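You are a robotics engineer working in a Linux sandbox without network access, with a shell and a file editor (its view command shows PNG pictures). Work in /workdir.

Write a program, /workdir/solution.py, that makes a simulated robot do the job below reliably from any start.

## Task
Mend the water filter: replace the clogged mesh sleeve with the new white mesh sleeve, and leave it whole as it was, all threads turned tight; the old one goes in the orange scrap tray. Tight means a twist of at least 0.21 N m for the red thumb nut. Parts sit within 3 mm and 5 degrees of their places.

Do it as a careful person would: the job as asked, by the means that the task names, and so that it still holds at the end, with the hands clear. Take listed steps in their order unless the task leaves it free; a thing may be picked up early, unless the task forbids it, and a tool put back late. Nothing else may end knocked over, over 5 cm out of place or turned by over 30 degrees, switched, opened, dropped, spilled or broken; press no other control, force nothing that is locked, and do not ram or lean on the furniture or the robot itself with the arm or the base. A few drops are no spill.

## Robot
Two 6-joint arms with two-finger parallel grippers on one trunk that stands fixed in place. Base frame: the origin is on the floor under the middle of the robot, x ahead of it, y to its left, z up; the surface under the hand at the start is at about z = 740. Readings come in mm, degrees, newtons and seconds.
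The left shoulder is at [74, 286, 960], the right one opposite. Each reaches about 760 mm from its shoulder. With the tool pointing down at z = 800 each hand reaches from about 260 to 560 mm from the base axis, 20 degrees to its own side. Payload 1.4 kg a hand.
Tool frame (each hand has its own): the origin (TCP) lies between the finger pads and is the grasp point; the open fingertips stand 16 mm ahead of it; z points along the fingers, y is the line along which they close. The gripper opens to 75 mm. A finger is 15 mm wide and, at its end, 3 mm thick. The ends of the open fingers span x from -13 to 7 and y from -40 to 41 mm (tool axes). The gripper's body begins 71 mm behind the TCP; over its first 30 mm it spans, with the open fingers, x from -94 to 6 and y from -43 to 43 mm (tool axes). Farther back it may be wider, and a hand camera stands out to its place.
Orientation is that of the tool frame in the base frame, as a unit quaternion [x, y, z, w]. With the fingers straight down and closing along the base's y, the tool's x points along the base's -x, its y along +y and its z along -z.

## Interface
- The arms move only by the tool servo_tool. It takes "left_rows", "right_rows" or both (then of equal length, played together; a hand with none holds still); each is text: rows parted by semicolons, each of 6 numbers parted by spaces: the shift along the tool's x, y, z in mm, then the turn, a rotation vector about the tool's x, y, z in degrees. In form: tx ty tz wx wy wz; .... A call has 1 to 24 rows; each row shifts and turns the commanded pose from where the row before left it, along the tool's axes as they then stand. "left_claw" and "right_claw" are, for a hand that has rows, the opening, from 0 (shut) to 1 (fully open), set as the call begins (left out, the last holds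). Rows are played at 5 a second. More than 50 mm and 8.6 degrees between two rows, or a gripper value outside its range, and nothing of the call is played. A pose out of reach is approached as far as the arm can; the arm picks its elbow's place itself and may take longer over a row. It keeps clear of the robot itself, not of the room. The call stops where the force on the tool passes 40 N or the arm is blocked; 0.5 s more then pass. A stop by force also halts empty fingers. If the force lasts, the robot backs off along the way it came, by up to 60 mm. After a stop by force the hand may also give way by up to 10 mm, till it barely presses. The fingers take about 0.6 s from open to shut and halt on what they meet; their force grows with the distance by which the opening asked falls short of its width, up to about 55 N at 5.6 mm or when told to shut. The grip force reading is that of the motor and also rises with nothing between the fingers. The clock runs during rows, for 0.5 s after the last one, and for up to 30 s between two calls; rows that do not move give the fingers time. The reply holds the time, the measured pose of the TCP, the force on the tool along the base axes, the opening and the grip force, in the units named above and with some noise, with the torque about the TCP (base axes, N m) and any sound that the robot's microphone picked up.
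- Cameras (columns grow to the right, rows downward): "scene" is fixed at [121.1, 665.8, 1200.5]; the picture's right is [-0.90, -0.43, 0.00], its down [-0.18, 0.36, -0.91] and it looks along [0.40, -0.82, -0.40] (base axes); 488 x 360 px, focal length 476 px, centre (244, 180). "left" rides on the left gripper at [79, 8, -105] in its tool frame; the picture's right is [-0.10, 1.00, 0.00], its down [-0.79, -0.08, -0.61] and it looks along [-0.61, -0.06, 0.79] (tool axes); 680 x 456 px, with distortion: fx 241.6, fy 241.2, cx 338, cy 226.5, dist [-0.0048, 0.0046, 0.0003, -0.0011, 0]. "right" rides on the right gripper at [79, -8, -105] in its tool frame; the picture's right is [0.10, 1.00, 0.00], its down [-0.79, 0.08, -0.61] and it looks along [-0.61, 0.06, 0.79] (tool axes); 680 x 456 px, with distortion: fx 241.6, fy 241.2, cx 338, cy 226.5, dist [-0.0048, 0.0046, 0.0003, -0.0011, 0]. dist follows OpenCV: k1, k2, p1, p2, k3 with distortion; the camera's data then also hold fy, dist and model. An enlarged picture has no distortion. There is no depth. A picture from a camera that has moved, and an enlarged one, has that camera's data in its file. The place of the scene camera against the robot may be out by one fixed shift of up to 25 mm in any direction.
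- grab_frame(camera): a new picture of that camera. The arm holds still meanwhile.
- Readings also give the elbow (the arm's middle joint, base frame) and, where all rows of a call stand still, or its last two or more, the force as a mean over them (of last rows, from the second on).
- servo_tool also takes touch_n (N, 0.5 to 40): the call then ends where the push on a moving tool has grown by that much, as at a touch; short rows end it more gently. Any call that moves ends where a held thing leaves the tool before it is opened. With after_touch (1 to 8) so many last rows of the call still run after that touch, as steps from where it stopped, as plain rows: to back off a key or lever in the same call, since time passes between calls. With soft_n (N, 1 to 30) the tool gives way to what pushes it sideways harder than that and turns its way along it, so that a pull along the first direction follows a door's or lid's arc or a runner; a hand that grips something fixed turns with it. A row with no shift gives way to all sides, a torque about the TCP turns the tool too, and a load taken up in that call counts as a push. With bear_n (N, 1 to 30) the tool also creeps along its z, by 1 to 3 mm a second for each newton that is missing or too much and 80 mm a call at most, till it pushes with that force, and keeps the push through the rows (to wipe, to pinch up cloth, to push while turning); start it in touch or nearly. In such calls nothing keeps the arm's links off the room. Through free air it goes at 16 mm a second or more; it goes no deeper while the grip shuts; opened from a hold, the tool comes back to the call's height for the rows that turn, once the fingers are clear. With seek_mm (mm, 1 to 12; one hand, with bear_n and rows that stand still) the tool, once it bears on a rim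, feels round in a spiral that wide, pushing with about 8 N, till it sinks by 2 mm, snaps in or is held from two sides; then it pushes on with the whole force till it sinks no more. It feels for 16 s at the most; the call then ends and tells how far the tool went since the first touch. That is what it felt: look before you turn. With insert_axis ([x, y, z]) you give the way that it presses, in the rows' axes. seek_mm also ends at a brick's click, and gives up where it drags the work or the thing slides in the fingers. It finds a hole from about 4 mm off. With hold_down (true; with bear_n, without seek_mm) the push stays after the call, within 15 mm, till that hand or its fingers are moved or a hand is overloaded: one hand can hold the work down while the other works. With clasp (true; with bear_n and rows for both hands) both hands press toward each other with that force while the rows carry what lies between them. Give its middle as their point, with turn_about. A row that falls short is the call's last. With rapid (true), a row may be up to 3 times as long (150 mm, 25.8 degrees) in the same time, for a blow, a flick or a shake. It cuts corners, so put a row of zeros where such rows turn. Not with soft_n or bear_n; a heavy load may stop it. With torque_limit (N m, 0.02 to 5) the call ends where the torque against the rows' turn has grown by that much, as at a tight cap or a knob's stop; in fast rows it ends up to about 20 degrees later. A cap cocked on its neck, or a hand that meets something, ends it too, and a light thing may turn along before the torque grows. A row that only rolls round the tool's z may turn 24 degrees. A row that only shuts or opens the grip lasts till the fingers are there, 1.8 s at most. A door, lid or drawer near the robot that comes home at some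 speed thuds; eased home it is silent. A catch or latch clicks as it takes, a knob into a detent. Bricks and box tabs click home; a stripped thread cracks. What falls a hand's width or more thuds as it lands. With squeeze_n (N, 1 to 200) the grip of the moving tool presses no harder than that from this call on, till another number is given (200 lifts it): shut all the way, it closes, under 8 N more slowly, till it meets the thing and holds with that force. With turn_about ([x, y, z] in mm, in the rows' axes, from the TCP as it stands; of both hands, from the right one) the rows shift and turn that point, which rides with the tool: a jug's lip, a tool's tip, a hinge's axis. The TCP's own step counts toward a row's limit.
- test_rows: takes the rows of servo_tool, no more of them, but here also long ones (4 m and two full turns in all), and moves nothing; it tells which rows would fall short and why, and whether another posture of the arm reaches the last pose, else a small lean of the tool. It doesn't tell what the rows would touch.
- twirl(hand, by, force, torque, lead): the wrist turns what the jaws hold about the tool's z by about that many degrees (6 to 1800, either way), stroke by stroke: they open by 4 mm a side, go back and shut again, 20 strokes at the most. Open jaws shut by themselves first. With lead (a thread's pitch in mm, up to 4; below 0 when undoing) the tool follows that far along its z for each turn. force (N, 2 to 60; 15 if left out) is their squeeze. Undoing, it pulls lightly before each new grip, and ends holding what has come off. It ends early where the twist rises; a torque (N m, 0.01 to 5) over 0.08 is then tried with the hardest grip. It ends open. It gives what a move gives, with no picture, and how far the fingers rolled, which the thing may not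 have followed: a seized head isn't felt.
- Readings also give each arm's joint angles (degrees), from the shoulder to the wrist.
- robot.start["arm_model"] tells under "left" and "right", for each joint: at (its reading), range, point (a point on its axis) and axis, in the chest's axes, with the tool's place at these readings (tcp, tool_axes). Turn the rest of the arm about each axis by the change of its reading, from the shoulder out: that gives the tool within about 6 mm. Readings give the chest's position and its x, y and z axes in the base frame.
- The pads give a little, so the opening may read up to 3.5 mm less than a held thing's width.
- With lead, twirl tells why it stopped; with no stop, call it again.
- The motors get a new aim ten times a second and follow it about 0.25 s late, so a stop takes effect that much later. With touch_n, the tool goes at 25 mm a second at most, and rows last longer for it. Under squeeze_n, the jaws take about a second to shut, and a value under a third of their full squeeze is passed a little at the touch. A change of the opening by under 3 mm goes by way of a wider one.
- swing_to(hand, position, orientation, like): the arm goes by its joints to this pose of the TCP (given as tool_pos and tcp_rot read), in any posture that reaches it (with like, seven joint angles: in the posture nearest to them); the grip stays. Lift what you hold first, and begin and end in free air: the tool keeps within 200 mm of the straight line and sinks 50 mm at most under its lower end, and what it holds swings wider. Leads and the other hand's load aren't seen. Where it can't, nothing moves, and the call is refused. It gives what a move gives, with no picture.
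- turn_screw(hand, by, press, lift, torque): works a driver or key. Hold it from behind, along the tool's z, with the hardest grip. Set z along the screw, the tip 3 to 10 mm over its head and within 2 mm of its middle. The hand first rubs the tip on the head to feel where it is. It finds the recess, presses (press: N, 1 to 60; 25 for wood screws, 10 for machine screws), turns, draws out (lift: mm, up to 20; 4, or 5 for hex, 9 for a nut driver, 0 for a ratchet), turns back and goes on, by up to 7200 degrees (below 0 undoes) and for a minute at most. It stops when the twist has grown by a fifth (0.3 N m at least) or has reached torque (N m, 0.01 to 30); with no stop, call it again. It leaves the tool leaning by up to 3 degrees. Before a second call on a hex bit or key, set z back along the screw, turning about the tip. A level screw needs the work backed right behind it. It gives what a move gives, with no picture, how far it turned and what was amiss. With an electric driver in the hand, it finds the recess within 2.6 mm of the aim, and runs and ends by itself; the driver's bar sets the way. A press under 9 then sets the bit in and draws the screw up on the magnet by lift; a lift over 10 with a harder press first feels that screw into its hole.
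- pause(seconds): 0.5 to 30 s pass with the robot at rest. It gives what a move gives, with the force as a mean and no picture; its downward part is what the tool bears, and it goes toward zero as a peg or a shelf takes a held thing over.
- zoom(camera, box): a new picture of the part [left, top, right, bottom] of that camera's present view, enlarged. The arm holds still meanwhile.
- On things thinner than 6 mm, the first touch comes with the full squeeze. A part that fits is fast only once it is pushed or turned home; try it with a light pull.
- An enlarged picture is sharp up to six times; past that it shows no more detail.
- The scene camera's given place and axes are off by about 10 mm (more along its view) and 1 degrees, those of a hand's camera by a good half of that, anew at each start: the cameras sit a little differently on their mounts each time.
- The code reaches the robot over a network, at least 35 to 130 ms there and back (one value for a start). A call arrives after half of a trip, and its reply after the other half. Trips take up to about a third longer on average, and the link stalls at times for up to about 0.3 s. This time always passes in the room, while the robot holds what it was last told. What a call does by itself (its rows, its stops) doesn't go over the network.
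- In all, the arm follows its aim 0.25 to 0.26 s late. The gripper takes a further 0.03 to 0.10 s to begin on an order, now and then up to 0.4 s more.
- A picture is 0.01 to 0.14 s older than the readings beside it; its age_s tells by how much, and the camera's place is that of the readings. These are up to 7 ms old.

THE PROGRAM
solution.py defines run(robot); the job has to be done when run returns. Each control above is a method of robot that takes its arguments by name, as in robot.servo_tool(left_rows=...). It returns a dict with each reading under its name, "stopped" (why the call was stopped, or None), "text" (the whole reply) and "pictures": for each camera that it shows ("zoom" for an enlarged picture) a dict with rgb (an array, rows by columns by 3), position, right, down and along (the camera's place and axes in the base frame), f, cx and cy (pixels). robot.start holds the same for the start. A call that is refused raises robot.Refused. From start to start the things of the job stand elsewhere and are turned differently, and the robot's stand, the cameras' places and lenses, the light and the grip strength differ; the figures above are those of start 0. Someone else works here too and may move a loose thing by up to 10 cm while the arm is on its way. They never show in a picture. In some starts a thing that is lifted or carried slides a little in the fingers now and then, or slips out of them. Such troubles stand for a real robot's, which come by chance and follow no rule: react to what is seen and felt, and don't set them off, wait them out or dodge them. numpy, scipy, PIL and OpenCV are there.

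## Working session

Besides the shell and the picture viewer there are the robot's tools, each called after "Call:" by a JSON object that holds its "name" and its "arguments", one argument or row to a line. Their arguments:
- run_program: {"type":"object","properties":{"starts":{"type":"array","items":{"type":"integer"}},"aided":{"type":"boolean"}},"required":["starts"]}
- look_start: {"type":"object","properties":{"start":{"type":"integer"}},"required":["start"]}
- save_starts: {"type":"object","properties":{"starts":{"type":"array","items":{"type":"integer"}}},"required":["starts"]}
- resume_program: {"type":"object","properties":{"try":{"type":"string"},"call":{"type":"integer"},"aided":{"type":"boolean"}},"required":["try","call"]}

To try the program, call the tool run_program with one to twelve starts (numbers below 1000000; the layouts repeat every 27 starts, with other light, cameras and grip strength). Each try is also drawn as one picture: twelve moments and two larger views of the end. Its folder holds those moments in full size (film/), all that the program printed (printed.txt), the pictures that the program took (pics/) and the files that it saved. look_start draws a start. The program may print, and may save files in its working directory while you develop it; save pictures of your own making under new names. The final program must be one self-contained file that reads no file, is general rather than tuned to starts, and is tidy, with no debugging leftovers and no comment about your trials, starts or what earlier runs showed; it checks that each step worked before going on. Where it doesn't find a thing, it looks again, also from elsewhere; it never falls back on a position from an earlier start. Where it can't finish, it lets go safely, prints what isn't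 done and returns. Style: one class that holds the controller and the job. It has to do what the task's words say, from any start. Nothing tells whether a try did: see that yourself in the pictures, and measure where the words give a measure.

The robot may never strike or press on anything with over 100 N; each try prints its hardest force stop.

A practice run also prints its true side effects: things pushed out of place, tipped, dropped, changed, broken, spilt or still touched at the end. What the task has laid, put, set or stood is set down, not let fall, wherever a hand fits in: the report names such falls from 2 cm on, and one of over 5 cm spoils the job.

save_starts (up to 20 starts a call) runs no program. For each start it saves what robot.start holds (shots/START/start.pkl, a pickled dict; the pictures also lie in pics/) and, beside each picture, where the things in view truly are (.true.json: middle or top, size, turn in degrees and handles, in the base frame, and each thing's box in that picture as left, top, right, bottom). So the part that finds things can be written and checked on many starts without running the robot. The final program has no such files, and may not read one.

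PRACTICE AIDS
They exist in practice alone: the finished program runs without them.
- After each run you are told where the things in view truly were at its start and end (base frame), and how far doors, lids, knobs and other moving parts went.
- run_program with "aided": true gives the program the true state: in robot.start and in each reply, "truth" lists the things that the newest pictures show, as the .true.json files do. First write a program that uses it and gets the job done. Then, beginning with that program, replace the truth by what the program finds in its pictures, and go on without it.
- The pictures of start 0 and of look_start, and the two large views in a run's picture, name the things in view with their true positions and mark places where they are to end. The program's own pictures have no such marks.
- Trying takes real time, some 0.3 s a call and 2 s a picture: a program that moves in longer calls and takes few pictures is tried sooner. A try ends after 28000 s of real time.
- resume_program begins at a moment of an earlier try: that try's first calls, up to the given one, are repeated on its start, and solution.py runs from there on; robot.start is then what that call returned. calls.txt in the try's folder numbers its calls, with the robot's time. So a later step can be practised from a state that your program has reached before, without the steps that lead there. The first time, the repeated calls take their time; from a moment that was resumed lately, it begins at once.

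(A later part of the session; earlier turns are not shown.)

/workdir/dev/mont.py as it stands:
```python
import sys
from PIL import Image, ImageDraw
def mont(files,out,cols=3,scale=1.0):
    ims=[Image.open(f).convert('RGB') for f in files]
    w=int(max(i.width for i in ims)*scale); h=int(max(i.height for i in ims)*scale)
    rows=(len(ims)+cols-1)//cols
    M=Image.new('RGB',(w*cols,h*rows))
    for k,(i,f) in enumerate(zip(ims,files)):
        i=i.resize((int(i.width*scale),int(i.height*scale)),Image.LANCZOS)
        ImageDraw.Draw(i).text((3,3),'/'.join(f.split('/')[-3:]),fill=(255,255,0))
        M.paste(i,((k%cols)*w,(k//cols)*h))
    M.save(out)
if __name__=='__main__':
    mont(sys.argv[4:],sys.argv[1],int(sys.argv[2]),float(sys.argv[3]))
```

View /workdir/dev/m.png

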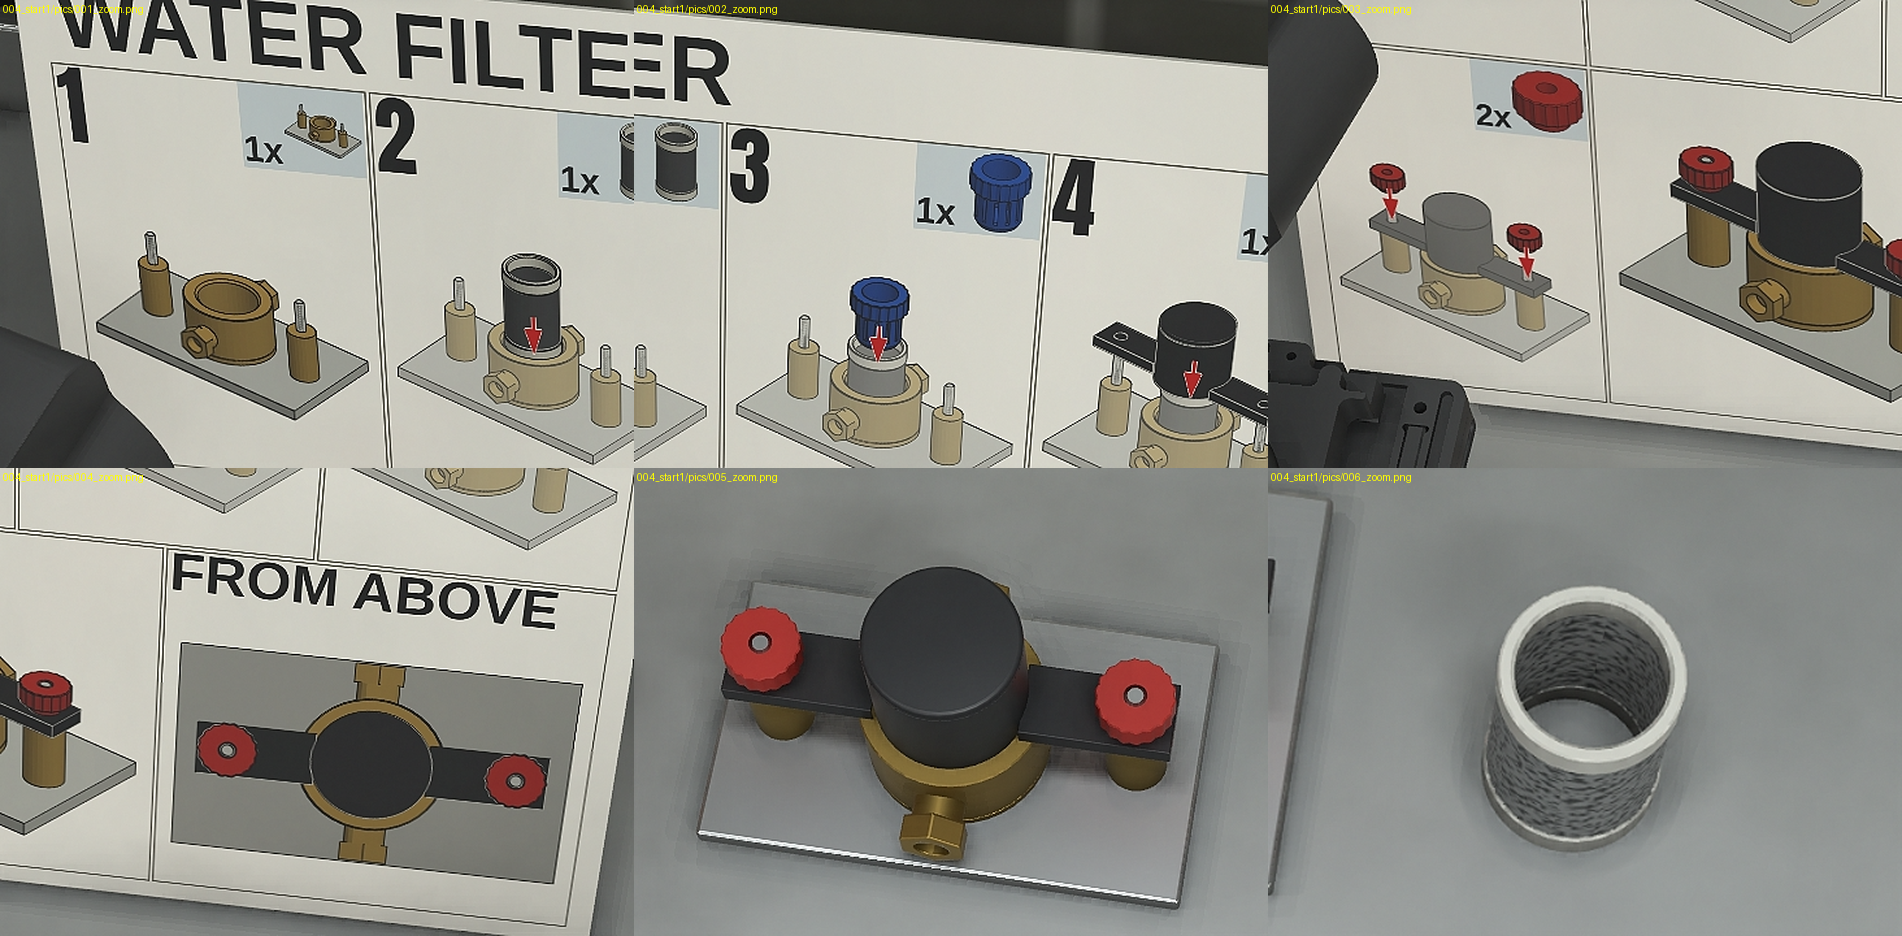

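```bash
cd /workdir; cat > solution.py <<'EOF'
import numpy as np, json, os, sys, time
from scipy.spatial.transform import Rotation as Rot
import cv2, scipy
def run(robot):
    print(os.getcwd(), os.cpu_count(), cv2.__version__, np.__version__, scipy.__version__)
    print(json.dumps(robot.start.get('truth'), default=str))
    last=robot.start
    def goto(h,p,R,claw=None):
        nonlocal last
        p0=np.array(last[h+'_tool_pos']);R0=Rot.from_quat(last[h+'_tcp_rot'])
        w=(R0.inv()*R).as_rotvec(degrees=True)
        n=int(max(np.linalg.norm(p-p0)/25,np.linalg.norm(w)/6))+1
        rows=[];Rc=R0
        for i in range(n):
            t=Rc.inv().apply((p-p0)/n)
            rows.append(' '.join('%.3f'%v for v in [*t,*(w/n)]))
            Rc=Rc*Rot.from_rotvec(w/n,degrees=True)
        kw={h+'_rows':';'.join(rows)}
        if claw is not None: kw[h+'_claw']=claw
        last=robot.servo_tool(**kw)
        print('goto',p,R.as_quat().round(3),'->',last[h+'_tool_pos'],last[h+'_tcp_rot'],last[h+'_force'],last['stopped'])
    D=Rot.from_quat([0,1,0,0])
    goto('right',np.array([390,-60,900.]),D)
    robot.grab_frame(camera='right')
    robot.zoom(camera='right',box=[230,80,480,260])
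    robot.grab_frame(camera='scene')
    robot.zoom(camera='scene',box=[150,30,330,230])
    goto('right',np.array([390,-60,900.]),D)
    goto('right',np.array([390,-60,870.]),D)
    goto('right',np.array([390,-60,870.]),D)
    goto('right',np.array([390,-60,860.]),D)
    goto('right',np.array([390,-60,880.]),D)
    goto('right',np.array([395,-60,880.]),D)
    goto('right',np.array([395,-55,880.]),D,0.5)
    robot.grab_frame(camera='right')
    robot.grab_frame(camera='left')
    goto('right',np.array([395,-55,880.]),D,0.0)
    last=robot.pause(seconds=1)
    print(last['text'])
    r=robot.grab_frame(camera='right')
    print(r['truth'])
EOF
```

```text
(no output)
```

Call:
{"name": "run_program", "arguments": {
  "starts": [16],
  "aided": true
}}

```text
start 16: the program ran to its end; ended at 13 s after 17 calls; force stops 0; side effects: none; picture: runs/005_start16/film.png
truly, at the start (base frame, mm): white mesh sleeve middle [504.0, -83.0, 776.0], turned -56.0 degrees; filter cover middle [390.0, 10.0, 822.0], turned -90.0 degrees; red thumb nut middle [390.0, 80.0, 813.0], turned -90.0 degrees; red thumb nut middle [390.0, -60.0, 813.0], turned -90.0 degrees; scrap tray top [347.0, 255.0, 744.0], turned -115.0 degrees; folded teal t-shirt middle [311.0, -562.0, 771.0], turned -89.0 degrees; folded teal t-shirt middle [314.0, -558.0, 750.0], turned -91.0 degrees; filter body middle [390.0, 10.0, 781.0], turned -90.0 degrees; orange scrap tray middle [347.0, 255.0, 755.0], turned -115.0 degrees; red tea towel middle [580.0, -469.0, 758.0]; hold-down bar middle [380.0, 395.0, 748.0], turned 2.0 degrees
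truly, at the end (base frame, mm): white mesh sleeve middle [504.0, -83.0, 776.0], turned -56.0 degrees; filter cover middle [390.0, 10.0, 822.0], turned -90.0 degrees; red thumb nut middle [390.0, 80.0, 813.0], turned -90.0 degrees; red thumb nut middle [390.0, -60.0, 813.0], turned -90.0 degrees; scrap tray top [347.0, 255.0, 744.0], turned -115.0 degrees; filter body middle [390.0, 10.0, 781.0], turned -90.0 degrees; filter leaflet middle [695.0, -3.0, 873.0], turned -96.0 degrees; orange scrap tray middle [347.0, 255.0, 755.0], turned -115.0 degrees; hold-down bar middle [380.0, 395.0, 748.0], turned 2.0 degrees
59.6] [0.001, 1.0, -0.001, -0.001] [0.6, 0.6, 1.0] None
goto [390. -60. 880.] [0. 1. 0. 0.] -> [387.1, -62.1, 867.4] [0.001, 1.0, -0.006, -0.009] [-2.4, 0.0, -0.7] None
goto [395. -60. 880.] [0. 1. 0. 0.] -> [397.1, -56.9, 881.8] [-0.001, 1.0, 0.003, 0.007] [2.2, 1.7, 0.2] None
goto [395. -55. 880.] [0. 1. 0. 0.] -> [395.4, -57.0, 884.6] [-0.002, 1.0, 0.002, 0.004] [-2.8, -1.3, -0.3] None
goto [395. -55. 880.] [0. 1. 0. 0.] -> [396.2, -55.5, 882.9] [0.0, 1.0, 0.001, 0.001] [-2.9, -2.0, 0.0] None
time: 13.3
left_tool_pos: [251.9, 103.5, 1020.6]
left_tcp_rot: [0.003, 1.0, -0.008, 0.0]
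left_force: [-0.1, 0.9, -0.2]
left_mean force: [0.04, 0.0, 0.07]
left_moment: [-0.01, -0.01, 0.0]
left_opening: 75.0
left_finger_force: 0.1
left_joint angles: [39.4, 7.7, 0.0, 87.1, 84.6, 89.3, 39.2]
left_elbow: [103.1, 263.3, 1220.7]
right_tool_pos: [396.3, -55.5, 882.9]
right_tcp_rot: [0.0, 1.0, 0.001, 0.001]
right_force: [-2.5, -2.7, -0.4]
right_mean force: [-1.95, -1.53, -0.11]
right_moment: [0.02, -0.04, 0.01]
right_opening: 0.0
right_finger_force: 44.6
right_joint angles: [32.7, 43.2, 0.0, 67.1, 69.5, 90.0, 32.7]
right_elbow: [226.5, -190.4, 1154.5]
chest position: [0.1, -0.1, 960.2]
chest axes: [[1.0, 0.0, 0.0], [0.0, 1.0, 0.0], [0.0, 0.0, 1.0]]
[{'name': 'white mesh sleeve', 'centre': [504.0, -83.0, 776.0], 'size': [46.0, 46.0, 72.0], 'yaw': -56.0, 'tilt': 0, 'foot_top_z': [740.0, 812.0]}, {'name': 'filter cover', 'centre': [390.0, 10.0, 822.0], 'size': [170.0, 59.0, 54.0], 'yaw': -90.0, 'tilt': 0, 'foot_top_z': [795.0, 849.0]}, {'name': 'red thumb nut', 'centre': [390.0, 80.0, 813.0], 'size': [30.0, 30.0, 18.0], 'yaw': -90.0, 'tilt': 0, 'foot_top_z': [804.0, 822.0]}, {'name': 'red thumb nut', 'centre': [390.0, -60.0, 813.0], 'size': [30.0, 30.0, 18.0], 'yaw': -90.0, 'tilt': 0, 'foot_top_z': [804.0, 822.0]}, {'name': 'scrap tray', 'top': [347.0, 255.0, 744.0], 'size': [114.0, 144.0], 'yaw': -115.0}, {'name': 'filter body', 'centre': [390.0, 10.0, 781.0], 'size': [190.0, 110.0, 82.0], 'yaw': -90.0, 'tilt': 0, 'foot_top_z': [740.0, 822.0]}, {'name': 'filter leaflet', 'centre': [695.0, -3.0, 873.0], 'size': [420.0, 193.0, 265.0], 'yaw': -96.0, 'tilt': 0, 'foot_top_z': [740.0, 1005.0]}, {'name': 'orange scrap tray', 'centre': [347.0, 255.0, 755.0], 'size': [120.0, 150.0, 30.0], 'yaw': -115.0, 'tilt': 0, 'foot_top_z': [740.0, 770.0]}, {'name': 'hold-down bar', 'centre':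 [380.0, 395.0, 748.0], 'size': [239.0, 18.0, 16.0], 'yaw': 2.0, 'tilt': 0, 'foot_top_z': [740.0, 756.0]}]
```

```bash
cd /workdir; cut -c1-250 runs/005_start16/printed.txt | head -14; ls runs/005_start16/pics; python3 dev/mont.py dev/m.png 3 1 runs/005_start16/pics/00[1-9]_*.png runs/005_start16/pics/01*.png
```

```text
/workdir/runs/005_start16 2 4.12.0 2.3.5 1.16.1
[{"name": "white mesh sleeve", "centre": [504.0, -83.0, 776.0], "size": [46.0, 46.0, 72.0], "yaw": -56.0, "tilt": 0, "foot_top_z": [740.0, 812.0]}, {"name": "filter cover", "centre": [390.0, 10.0, 822.0], "size": [170.0, 59.0, 54.0], "yaw": -90.0, "t
goto [390. -60. 900.] [0. 1. 0. 0.] -> [389.6, -60.3, 902.6] [-0.003, 1.0, 0.006, 0.002] [-4.1, -2.9, -0.6] None
goto [390. -60. 900.] [0. 1. 0. 0.] -> [389.4, -60.0, 900.4] [0.0, 1.0, 0.002, -0.002] [-4.5, -3.2, -1.1] None
goto [390. -60. 870.] [0. 1. 0. 0.] -> [390.6, -59.4, 874.4] [0.0, 1.0, -0.001, 0.002] [-1.7, -2.3, 0.0] None
goto [390. -60. 870.] [0. 1. 0. 0.] -> [390.4, -59.4, 870.2] [0.001, 1.0, -0.001, 0.001] [0.4, -0.5, 0.8] None
goto [390. -60. 860.] [0. 1. 0. 0.] -> [390.1, -60.1, 859.6] [0.001, 1.0, -0.001, -0.001] [0.6, 0.6, 1.0] None
goto [390. -60. 880.] [0. 1. 0. 0.] -> [387.1, -62.1, 867.4] [0.001, 1.0, -0.006, -0.009] [-2.4, 0.0, -0.7] None
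goto [395. -60. 880.] [0. 1. 0. 0.] -> [397.1, -56.9, 881.8] [-0.001, 1.0, 0.003, 0.007] [2.2, 1.7, 0.2] None
goto [395. -55. 880.] [0. 1. 0. 0.] -> [395.4, -57.0, 884.6] [-0.002, 1.0, 0.002, 0.004] [-2.8, -1.3, -0.3] None
goto [395. -55. 880.] [0. 1. 0. 0.] -> [396.2, -55.5, 882.9] [0.0, 1.0, 0.001, 0.001] [-2.9, -2.0, 0.0] None
time: 13.3
left_tool_pos: [251.9, 103.5, 1020.6]
left_tcp_rot: [0.003, 1.0, -0.008, 0.0]
000_left.json
000_left.png
000_right.json
000_right.png
000_scene.json
000_scene.png
002_right.json
002_right.png
003_zoom.json
003_zoom.png
004_scene.json
004_scene.png
005_zoom.json
005_zoom.png
014_right.json
014_right.png
015_left.json
015_left.png
018_right.json
018_right.png
```

View /workdir/dev/m.png

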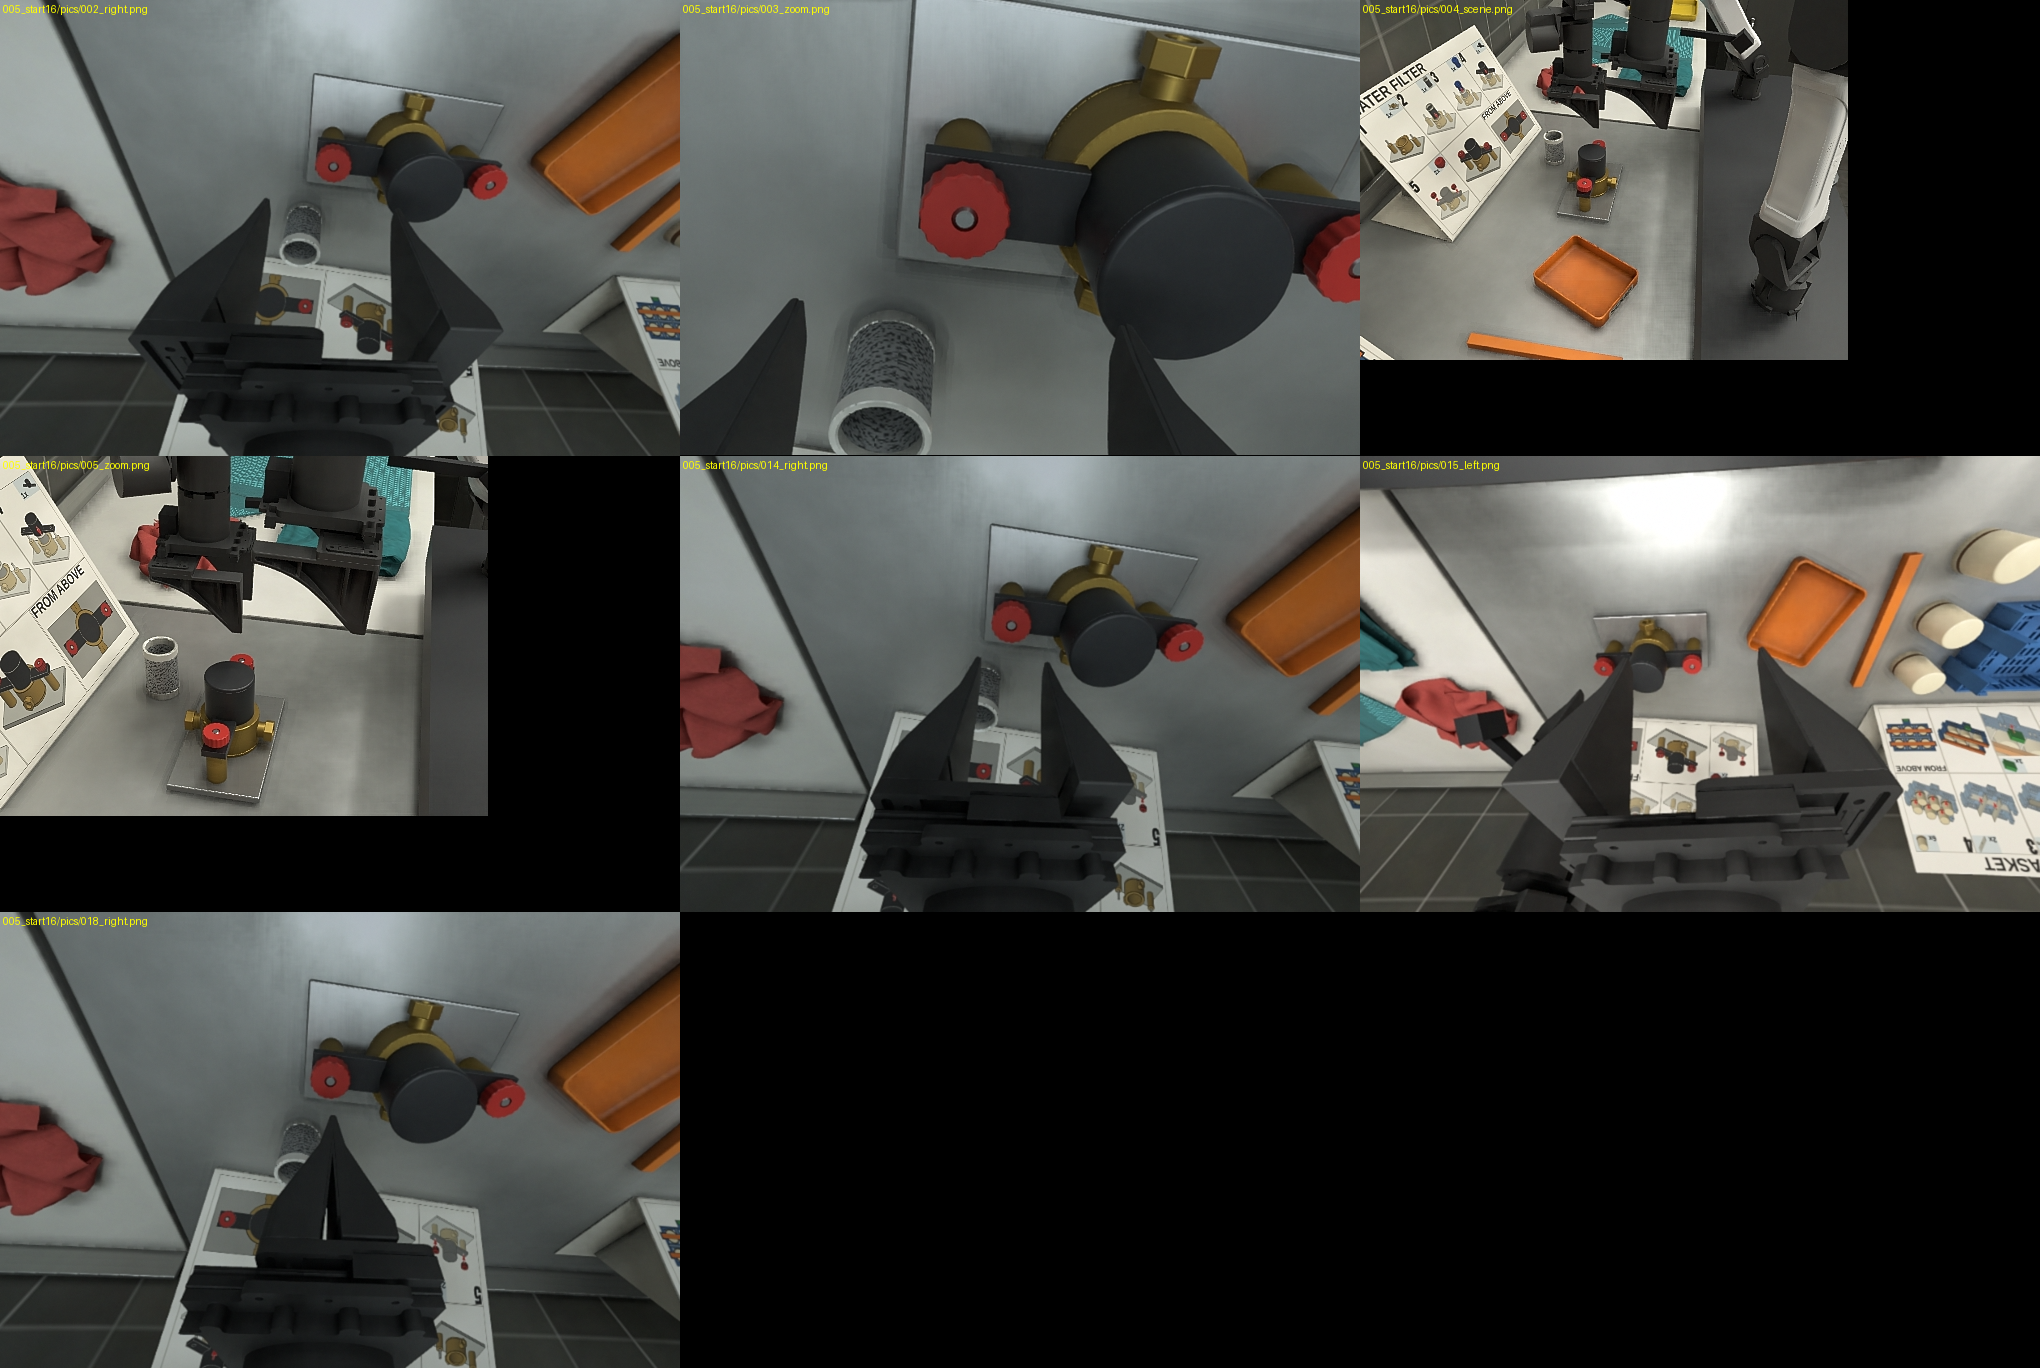

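View /workdir/runs/005_start16/film.png

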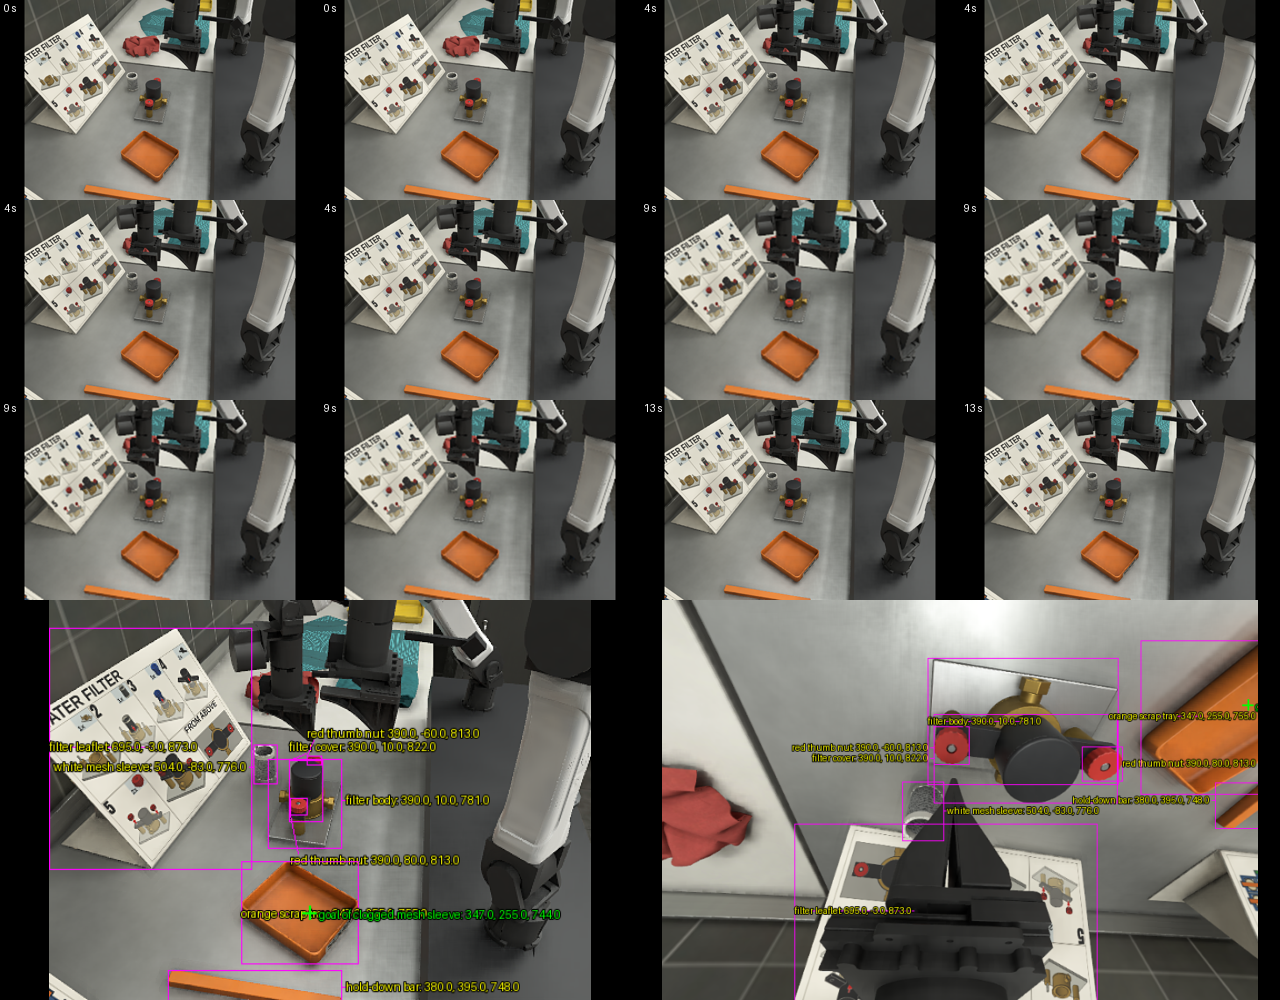

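```bash
cd /workdir; python3 -c "
import pickle, numpy as np
np.set_printoptions(linewidth=200,suppress=True,precision=1)
for s in list(range(29))+[41,43]:
    d=pickle.load(open(f'shots/{s}/start.pkl','rb'))
    p=d['pictures']
    print(s,d['chest position'],d['left_tool_pos'],d['right_tool_pos'],d['arm_model']['left']['point'][0],d['arm_model']['right']['point'][0],'f',p['scene']['f'],p['left']['f'],p['right']['f'],p['left']['rgb'].shape,p['scene']['position'], d['left_tcp_rot'])
"
python3 dev/mont.py dev/m.png 4 0.72 $(for i in 0 1 2 3 4 5 6 7 8 9 10 11 12 13 14 15; do echo shots/$i/pics/000_right.png; done)
```

```text
0 [0.1, -0.2, 960.1] [273.4, 42.8, 968.4] [344.6, -194.0, 968.9] [60.0, 300.0, -40.9] [60.0, -300.0, -40.9] f 476.0 241.6 241.6 (456, 680, 3) [ 121.1  665.8 1200.5] [0.002, 1.0, -0.003, 0.01]
1 [-0.1, -0.2, 959.9] [333.9, 213.1, 969.7] [284.6, -429.8, 986.8] [60.0, 300.0, -40.9] [60.0, -300.0, -40.9] f 420.5 241.6 241.6 (456, 680, 3) [  85.2  -90.4 1735.1] [0.001, 1.0, -0.002, 0.007]
2 [0.1, 0.0, 960.2] [326.4, 91.2, 969.0] [329.7, -216.3, 969.3] [60.0, 300.0, -40.9] [60.0, -300.0, -40.9] f 378.2 241.6 241.6 (456, 680, 3) [ 293.9  -35.3 1638.1] [0.0, 1.0, -0.004, 0.012]
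3 [-0.1, 0.1, 960.1] [299.8, 254.0, 968.3] [265.6, -63.9, 969.3] [60.0, 300.0, -40.9] [60.0, -300.0, -40.9] f 481.2 241.6 241.6 (456, 680, 3) [ 146.1  146.3 1702.9] [0.001, 1.0, 0.0, -0.004]
4 [-0.1, 0.1, 960.1] [252.1, 103.8, 1018.4] [266.6, -456.5, 998.8] [60.0, 300.0, -40.9] [60.0, -300.0, -40.9] f 412.8 241.6 241.6 (456, 680, 3) [ 213.9  480.  1485.9] [0.002, 1.0, -0.009, 0.002]
5 [-0.1, -0.1, 959.9] [255.5, 104.3, 1023.0] [293.7, -159.5, 998.2] [60.0, 300.0, -40.9] [60.0, -300.0, -40.9] f 494.5 241.6 241.6 (456, 680, 3) [ 289.9 -650.2 1303.6] [0.0, 1.0, 0.0, 0.007]
6 [-0.0, 0.0, 959.9] [265.8, 73.0, 969.1] [343.0, -195.0, 969.1] [60.0, 300.0, -40.9] [60.0, -300.0, -40.9] f 489.6 241.6 241.6 (456, 680, 3) [  42.3 -716.7 1036.1] [0.001, 1.0, 0.002, 0.007]
7 [0.2, -0.1, 959.9] [266.0, 62.6, 969.9] [314.4, -236.3, 1022.4] [60.0, 300.0, -40.9] [60.0, -300.0, -40.9] f 494.5 241.6 241.6 (456, 680, 3) [ -11.5   77.9 1982.1] [0.002, 1.0, -0.01, 0.002]
8 [-0.0, -0.0, 960.1] [302.1, 130.3, 1001.7] [335.6, -207.4, 969.2] [60.0, 300.0, -40.9] [60.0, -300.0, -40.9] f 394.2 241.6 241.6 (456, 680, 3) [ 137.1   24.2 1647.7] [0.003, 1.0, 0.002, -0.013]
9 [-0.1, 0.0, 959.9] [292.5, 266.2, 1001.7] [263.5, -72.2, 969.5] [60.0, 300.0, -40.9] [60.0, -300.0, -40.9] f 494.5 241.6 241.6 (456, 680, 3) [ 195.2 -426.5 1324.1] [0.0, 1.0, -0.005, 0.006]
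10 [0.1, -0.1, 959.9] [317.3, 112.1, 969.0] [326.2, -221.8, 969.3] [60.0, 300.0, -40.9] [60.0, -300.0, -40.9] f 357.2 241.6 241.6 (456, 680, 3) [ 165.6 -143.7 1701.8] [0.0, 1.0, 0.003, 0.005]
11 [-0.0, -0.0, 960.1] [307.3, 128.7, 1010.7] [298.4, -150.0, 969.0] [60.0, 300.0, -40.9] [60.0, -300.0, -40.9] f 486.1 241.6 241.6 (456, 680, 3) [ 315.7 -444.8 1507. ] [0.001, 1.0, -0.009, 0.002]
12 [0.0, 0.1, 959.9] [338.3, 208.4, 969.1] [318.6, -93.7, 970.8] [60.0, 300.0, -40.9] [60.0, -300.0, -40.9] f 474.9 241.6 241.6 (456, 680, 3) [ 266.4 -402.6 1528.4] [-0.001, 1.0, 0.004, 0.006]
13 [0.1, -0.1, 960.0] [273.2, 44.3, 966.2] [288.4, -169.6, 1001.9] [60.0, 300.0, -40.9] [60.0, -300.0, -40.9] f 494.5 241.6 241.6 (456, 680, 3) [   9.4 -818.3 1681.1] [0.0, 1.0, -0.001, 0.008]
14 [-0.1, 0.3, 959.9] [256.8, 89.0, 1018.3] [295.7, -149.1, 1010.0] [60.0, 300.0, -40.9] [60.0, -300.0, -40.9] f 494.5 241.6 241.6 (456, 680, 3) [-397.1 1108.3 1663.4] [0.002, 1.0, -0.007, 0.0]
15 [0.1, 0.1, 959.8] [266.0, 59.2, 970.0] [332.5, -213.0, 969.7] [60.0, 300.0, -40.9] [60.0, -300.0, -40.9] f 480.7 241.6 241.6 (456, 680, 3) [ 236.   656.2 1321.5] [0.001, 1.0, -0.009, 0.0]
16 [0.1, -0.1, 960.2] [251.8, 103.5, 1020.6] [270.7, -446.9, 965.7] [60.0, 300.0, -40.9] [60.0, -300.0, -40.9] f 403.4 241.6 241.6 (456, 680, 3) [ 252.9  676.7 1354.3] [0.003, 1.0, -0.008, 0.0]
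17 [0.0, -0.0, 960.1] [316.2, 235.2, 993.9] [258.7, -83.8, 1001.9] [60.0, 300.0, -40.9] [60.0, -300.0, -40.9] f 494.5 241.6 241.6 (456, 680, 3) [ 283.4 -407.3 1510.9] [0.0, 1.0, -0.007, 0.003]
18 [0.1, 0.1, 959.8] [255.5, 104.8, 1009.2] [288.4, -167.5, 1007.6] [60.0, 300.0, -40.9] [60.0, -300.0, -40.9] f 494.5 241.6 241.6 (456, 680, 3) [  77.8  733.5 1043.9] [0.001, 1.0, 0.003, 0.007]
19 [-0.1, 0.1, 960.0] [248.6, 111.2, 1021.8] [303.5, -138.6, 969.2] [60.0, 300.0, -40.9] [60.0, -300.0, -40.9] f 429.7 241.6 241.6 (456, 680, 3) [ 237.   683.6 1345.3] [0.002, 1.0, -0.007, 0.0]
20 [-0.2, 0.0, 960.0] [327.9, 223.9, 968.4] [313.8, -112.0, 969.5] [60.0, 300.0, -40.9] [60.0, -300.0, -40.9] f 494.5 241.6 241.6 (456, 680, 3) [ 315.7  -86.7 1649. ] [0.0, 1.0, 0.003, 0.005]
21 [-0.1, -0.1, 959.9] [310.3, 122.6, 969.7] [343.6, -194.3, 969.3] [60.0, 300.0, -40.9] [60.0, -300.0, -40.9] f 494.5 241.6 241.6 (456, 680, 3) [  29.9  649.  1026.5] [0.003, 1.0, -0.01, 0.004]
22 [-0.1, -0.2, 960.0] [370.1, 201.2, 969.6] [280.0, -436.1, 1005.1] [60.0, 300.0, -40.9] [60.0, -300.0, -40.9] f 454.4 241.6 241.6 (456, 680, 3) [ 243.5  -99.4 1739.8] [0.0, 1.0, 0.003, 0.006]
23 [0.0, 0.0, 960.2] [316.9, 109.7, 971.9] [331.3, -214.8, 969.2] [60.0, 300.0, -40.9] [60.0, -300.0, -40.9] f 494.5 241.6 241.6 (456, 680, 3) [ 173.6  127.6 1636.6] [0.003, 1.0, -0.014, 0.011]
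24 [-0.1, 0.1, 960.1] [324.2, 90.5, 969.1] [366.1, -239.9, 969.8] [60.0, 300.0, -40.9] [60.0, -300.0, -40.9] f 408.2 241.6 241.6 (456, 680, 3) [ 224.3  -33.3 1693. ] [0.0, 1.0, 0.0, 0.006]
25 [-0.0, -0.0, 960.2] [336.1, 210.2, 968.7] [268.7, -59.5, 968.6] [60.0, 300.0, -40.9] [60.0, -300.0, -40.9] f 494.5 241.6 241.6 (456, 680, 3) [ 220.8 -543.7 1419.4] [0.002, 1.0, 0.003, 0.006]
26 [-0.2, 0.1, 960.1] [254.9, 95.3, 1003.6] [318.8, -103.5, 969.6] [60.0, 300.0, -40.9] [60.0, -300.0, -40.9] f 445.0 241.6 241.6 (456, 680, 3) [ 232.3  307.6 1669.6] [0.003, 1.0, -0.008, 0.0]
27 [-0.0, -0.1, 960.0] [324.9, 88.3, 970.4] [296.6, -152.8, 969.0] [60.0, 300.0, -40.9] [60.0, -300.0, -40.9] f 494.5 241.6 241.6 (456, 680, 3) [  61.3 -803.3 1630.6] [0.002, 1.0, -0.003, 0.011]
28 [0.2, 0.0, 960.0] [330.4, 218.4, 968.8] [283.9, -429.6, 966.7] [60.0, 300.0, -40.9] [60.0, -300.0, -40.9] f 494.5 241.6 241.6 (456, 680, 3) [  55.3  -96.5 1723.8] [0.0, 1.0, -0.003, 0.006]
41 [0.1, 0.2, 960.1] [305.1, 133.3, 969.3] [309.5, -114.6, 969.8] [60.0, 300.0, -40.9] [60.0, -300.0, -40.9] f 494.5 241.6 241.6 (456, 680, 3) [ 102.1  721.  1040.7] [0.003, 1.0, -0.006, 0.002]
43 [-0.1, -0.1, 960.0] [338.3, 201.9, 969.4] [319.4, -96.4, 969.6] [60.0, 300.0, -40.9] [60.0, -300.0, -40.9] f 494.5 241.6 241.6 (456, 680, 3) [  44.9  341.9 1972.5] [0.002, 1.0, -0.007, 0.003]
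```

View /workdir/dev/m.png

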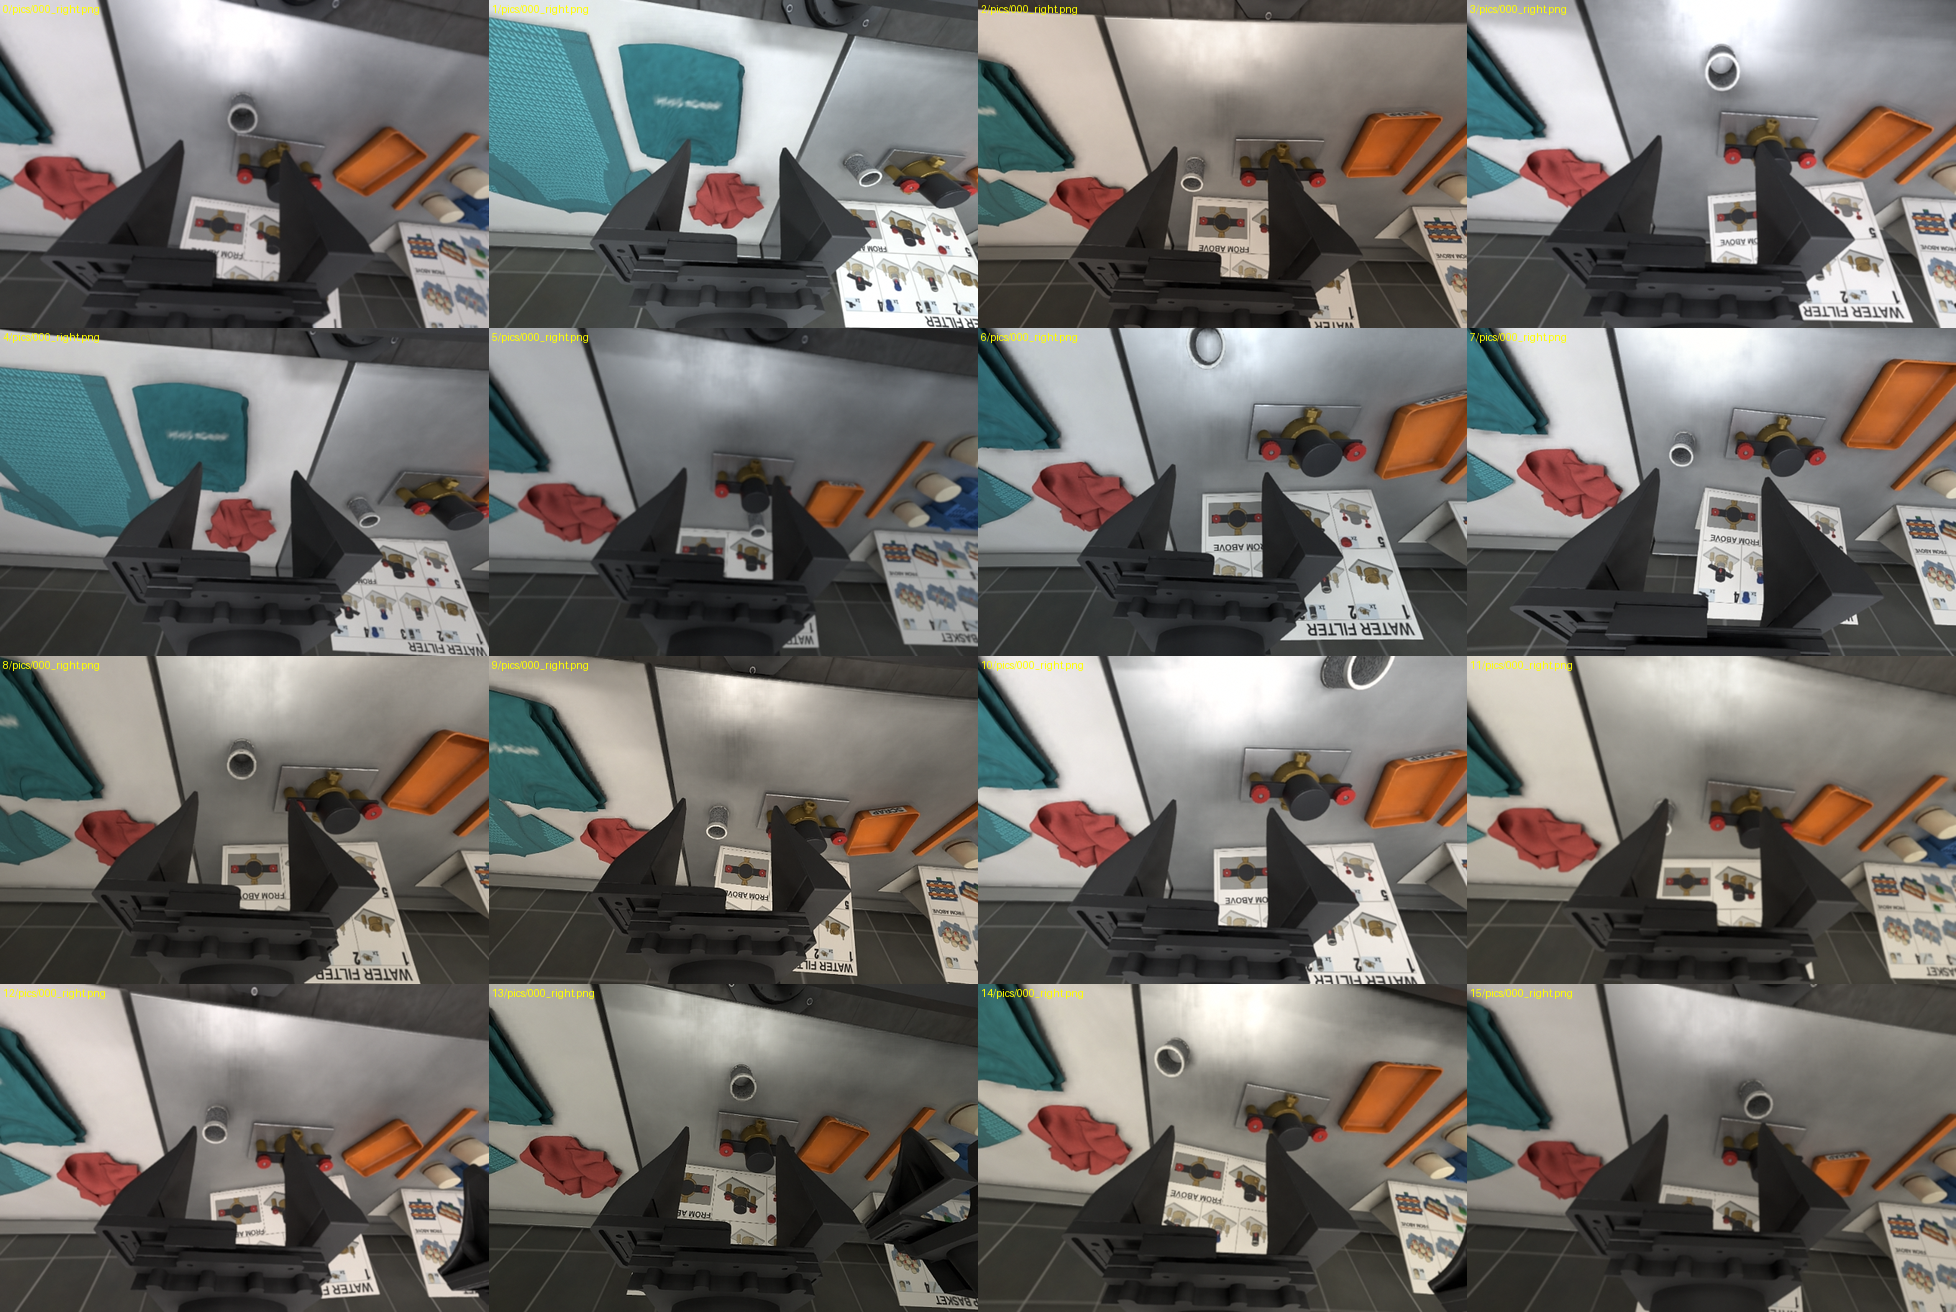

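```bash
cd /workdir; cat > dev/lay.py <<'EOF'
import pickle, numpy as np, cv2
from scipy.spatial.transform import Rotation as Rot
np.set_printoptions(linewidth=200,suppress=True,precision=2)
tiles=[]
for s in range(27):
    d=pickle.load(open(f'shots/{s}/start.pkl','rb'))
    for h in ('left','right'):
        p=d['pictures'][h];R=Rot.from_quat(d[h+'_tcp_rot'])
        print(s,h,R.inv().apply(p['position']-d[h+'_tool_pos']).round(0),R.inv().apply(p['along']),R.inv().apply(p['right']),end=' | ')
    print()
    p=d['pictures']['scene']
    xs=np.arange(750,100,-2.);ys=np.arange(450,-350,-2.)
    X,Y=np.meshgrid(xs,ys,indexing='ij');P=np.stack([X,Y,X*0+745],-1)-p['position']
    z=P@p['along'];u=p['f']*(P@p['right'])/z+p['cx'];v=p['f']*(P@p['down'])/z+p['cy']
    t=cv2.remap(p['rgb'],u.astype('f'),v.astype('f'),cv2.INTER_LINEAR).copy()
    for x in range(200,700,100): cv2.line(t,(0,(750-x)//2),(400,(750-x)//2),(0,255,0),1)
    for y in range(-300,500,100): cv2.line(t,((450-y)//2,0),((450-y)//2,400),(0,255,0) if y else (255,255,0),1)
    cv2.putText(t,str(s),(5,20),0,0.7,(255,255,0),2)
    tiles.append(t)
tiles+= [tiles[0]*0]*3
cv2.imwrite('dev/m.png',np.vstack([np.hstack(tiles[i*5:i*5+5]) for i in range(6)])[...,::-1])
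EOF
python3 dev/lay.py
```

```text
0 left [  80.    8. -105.] [-0.61 -0.06  0.79] [-0.1  1.  -0. ] | 0 right [  79.   -7. -105.] [-0.61  0.06  0.79] [0.1 1.  0. ] | 
1 left [  79.    9. -104.] [-0.61 -0.06  0.79] [-0.1  1.   0. ] | 1 right [  79.   -8. -105.] [-0.61  0.06  0.79] [0.1 1.  0. ] | 
2 left [  79.    7. -104.] [-0.61 -0.06  0.79] [-0.1  1.   0. ] | 2 right [  80.   -8. -105.] [-0.61  0.06  0.79] [0.1 1.  0. ] | 
3 left [  79.    8. -104.] [-0.61 -0.06  0.79] [-0.1  1.   0. ] | 3 right [  80.   -8. -105.] [-0.61  0.06  0.79] [ 0.1  1.  -0. ] | 
4 left [  79.    7. -105.] [-0.61 -0.06  0.79] [-0.1  1.   0. ] | 4 right [  80.   -7. -105.] [-0.61  0.06  0.79] [ 0.1  1.  -0. ] | 
5 left [  79.    9. -104.] [-0.61 -0.06  0.79] [-0.1  1.  -0. ] | 5 right [  79.   -8. -105.] [-0.61  0.06  0.79] [ 0.1  1.  -0. ] | 
6 left [  79.    8. -104.] [-0.61 -0.06  0.79] [-0.1  1.   0. ] | 6 right [  79.   -8. -105.] [-0.61  0.06  0.79] [ 0.1  1.  -0. ] | 
7 left [  80.    8. -104.] [-0.61 -0.06  0.79] [-0.1  1.   0. ] | 7 right [  79.   -8. -105.] [-0.61  0.06  0.79] [0.1 1.  0. ] | 
8 left [  80.    7. -104.] [-0.61 -0.06  0.79] [-0.1  1.   0. ] | 8 right [  79.   -7. -105.] [-0.61  0.06  0.79] [ 0.1  1.  -0. ] | 
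9 left [  79.    8. -104.] [-0.61 -0.06  0.79] [-0.1  1.   0. ] | 9 right [  80.   -8. -105.] [-0.61  0.06  0.79] [0.1 1.  0. ] | 
10 left [  79.    7. -104.] [-0.61 -0.06  0.79] [-0.1  1.  -0. ] | 10 right [  80.   -8. -105.] [-0.61  0.06  0.79] [ 0.1  1.  -0. ] | 
11 left [  78.    8. -104.] [-0.61 -0.06  0.79] [-0.1  1.  -0. ] | 11 right [  80.   -8. -105.] [-0.61  0.06  0.79] [0.1 1.  0. ] | 
12 left [  79.    8. -104.] [-0.61 -0.06  0.79] [-0.1  1.  -0. ] | 12 right [  79.   -8. -105.] [-0.61  0.06  0.79] [ 0.1   0.99 -0.  ] | 
13 left [  78.    8. -104.] [-0.61 -0.06  0.79] [-0.1  1.  -0. ] | 13 right [  80.   -9. -105.] [-0.61  0.06  0.79] [ 0.1  1.  -0. ] | 
14 left [  81.    9. -103.] [-0.61 -0.06  0.79] [-0.1  1.  -0. ] | 14 right [  78.   -8. -105.] [-0.61  0.06  0.79] [ 0.1  1.  -0. ] | 
15 left [  80.    8. -104.] [-0.61 -0.06  0.79] [-0.1  1.  -0. ] | 15 right [  79.   -8. -105.] [-0.61  0.06  0.79] [ 0.1  1.  -0. ] | 
16 left [  79.    7. -104.] [-0.61 -0.06  0.79] [-0.1  1.   0. ] | 16 right [  80.   -8. -105.] [-0.61  0.06  0.79] [0.1 1.  0. ] | 
17 left [  80.    8. -104.] [-0.61 -0.06  0.79] [-0.1  1.  -0. ] | 17 right [  79.   -8. -105.] [-0.61  0.06  0.79] [0.1 1.  0. ] | 
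18 left [  80.    7. -104.] [-0.61 -0.06  0.79] [-0.1  1.   0. ] | 18 right [  79.   -7. -105.] [-0.61  0.06  0.79] [ 0.1  1.  -0. ] | 
19 left [  79.    8. -104.] [-0.61 -0.06  0.79] [-0.09  1.   -0.  ] | 19 right [  79.   -8. -105.] [-0.61  0.06  0.79] [ 0.1  1.  -0. ] | 
20 left [  79.    7. -104.] [-0.61 -0.06  0.79] [-0.1  1.   0. ] | 20 right [  80.   -8. -105.] [-0.61  0.06  0.79] [0.1 1.  0. ] | 
21 left [  80.    7. -104.] [-0.61 -0.06  0.79] [-0.1  1.  -0. ] | 21 right [  79.   -7. -105.] [-0.61  0.06  0.79] [0.1 1.  0. ] | 
22 left [  80.    8. -104.] [-0.61 -0.06  0.79] [-0.1  1.  -0. ] | 22 right [  79.   -7. -105.] [-0.61  0.06  0.79] [0.1 1.  0. ] | 
23 left [  80.    8. -104.] [-0.61 -0.06  0.79] [-0.1  1.  -0. ] | 23 right [  79.   -7. -105.] [-0.61  0.06  0.79] [ 0.1  1.  -0. ] | 
24 left [  80.    7. -104.] [-0.61 -0.06  0.79] [-0.1  1.  -0. ] | 24 right [  80.   -7. -105.] [-0.61  0.06  0.79] [ 0.1  1.  -0. ] | 
25 left [  80.    8. -104.] [-0.61 -0.06  0.79] [-0.1  1.   0. ] | 25 right [  79.   -7. -105.] [-0.61  0.06  0.79] [ 0.1  1.  -0. ] | 
26 left [  78.    8. -104.] [-0.61 -0.06  0.79] [-0.1  1.  -0. ] | 26 right [  79.   -8. -105.] [-0.61  0.06  0.79] [ 0.1  1.  -0. ] | 
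```

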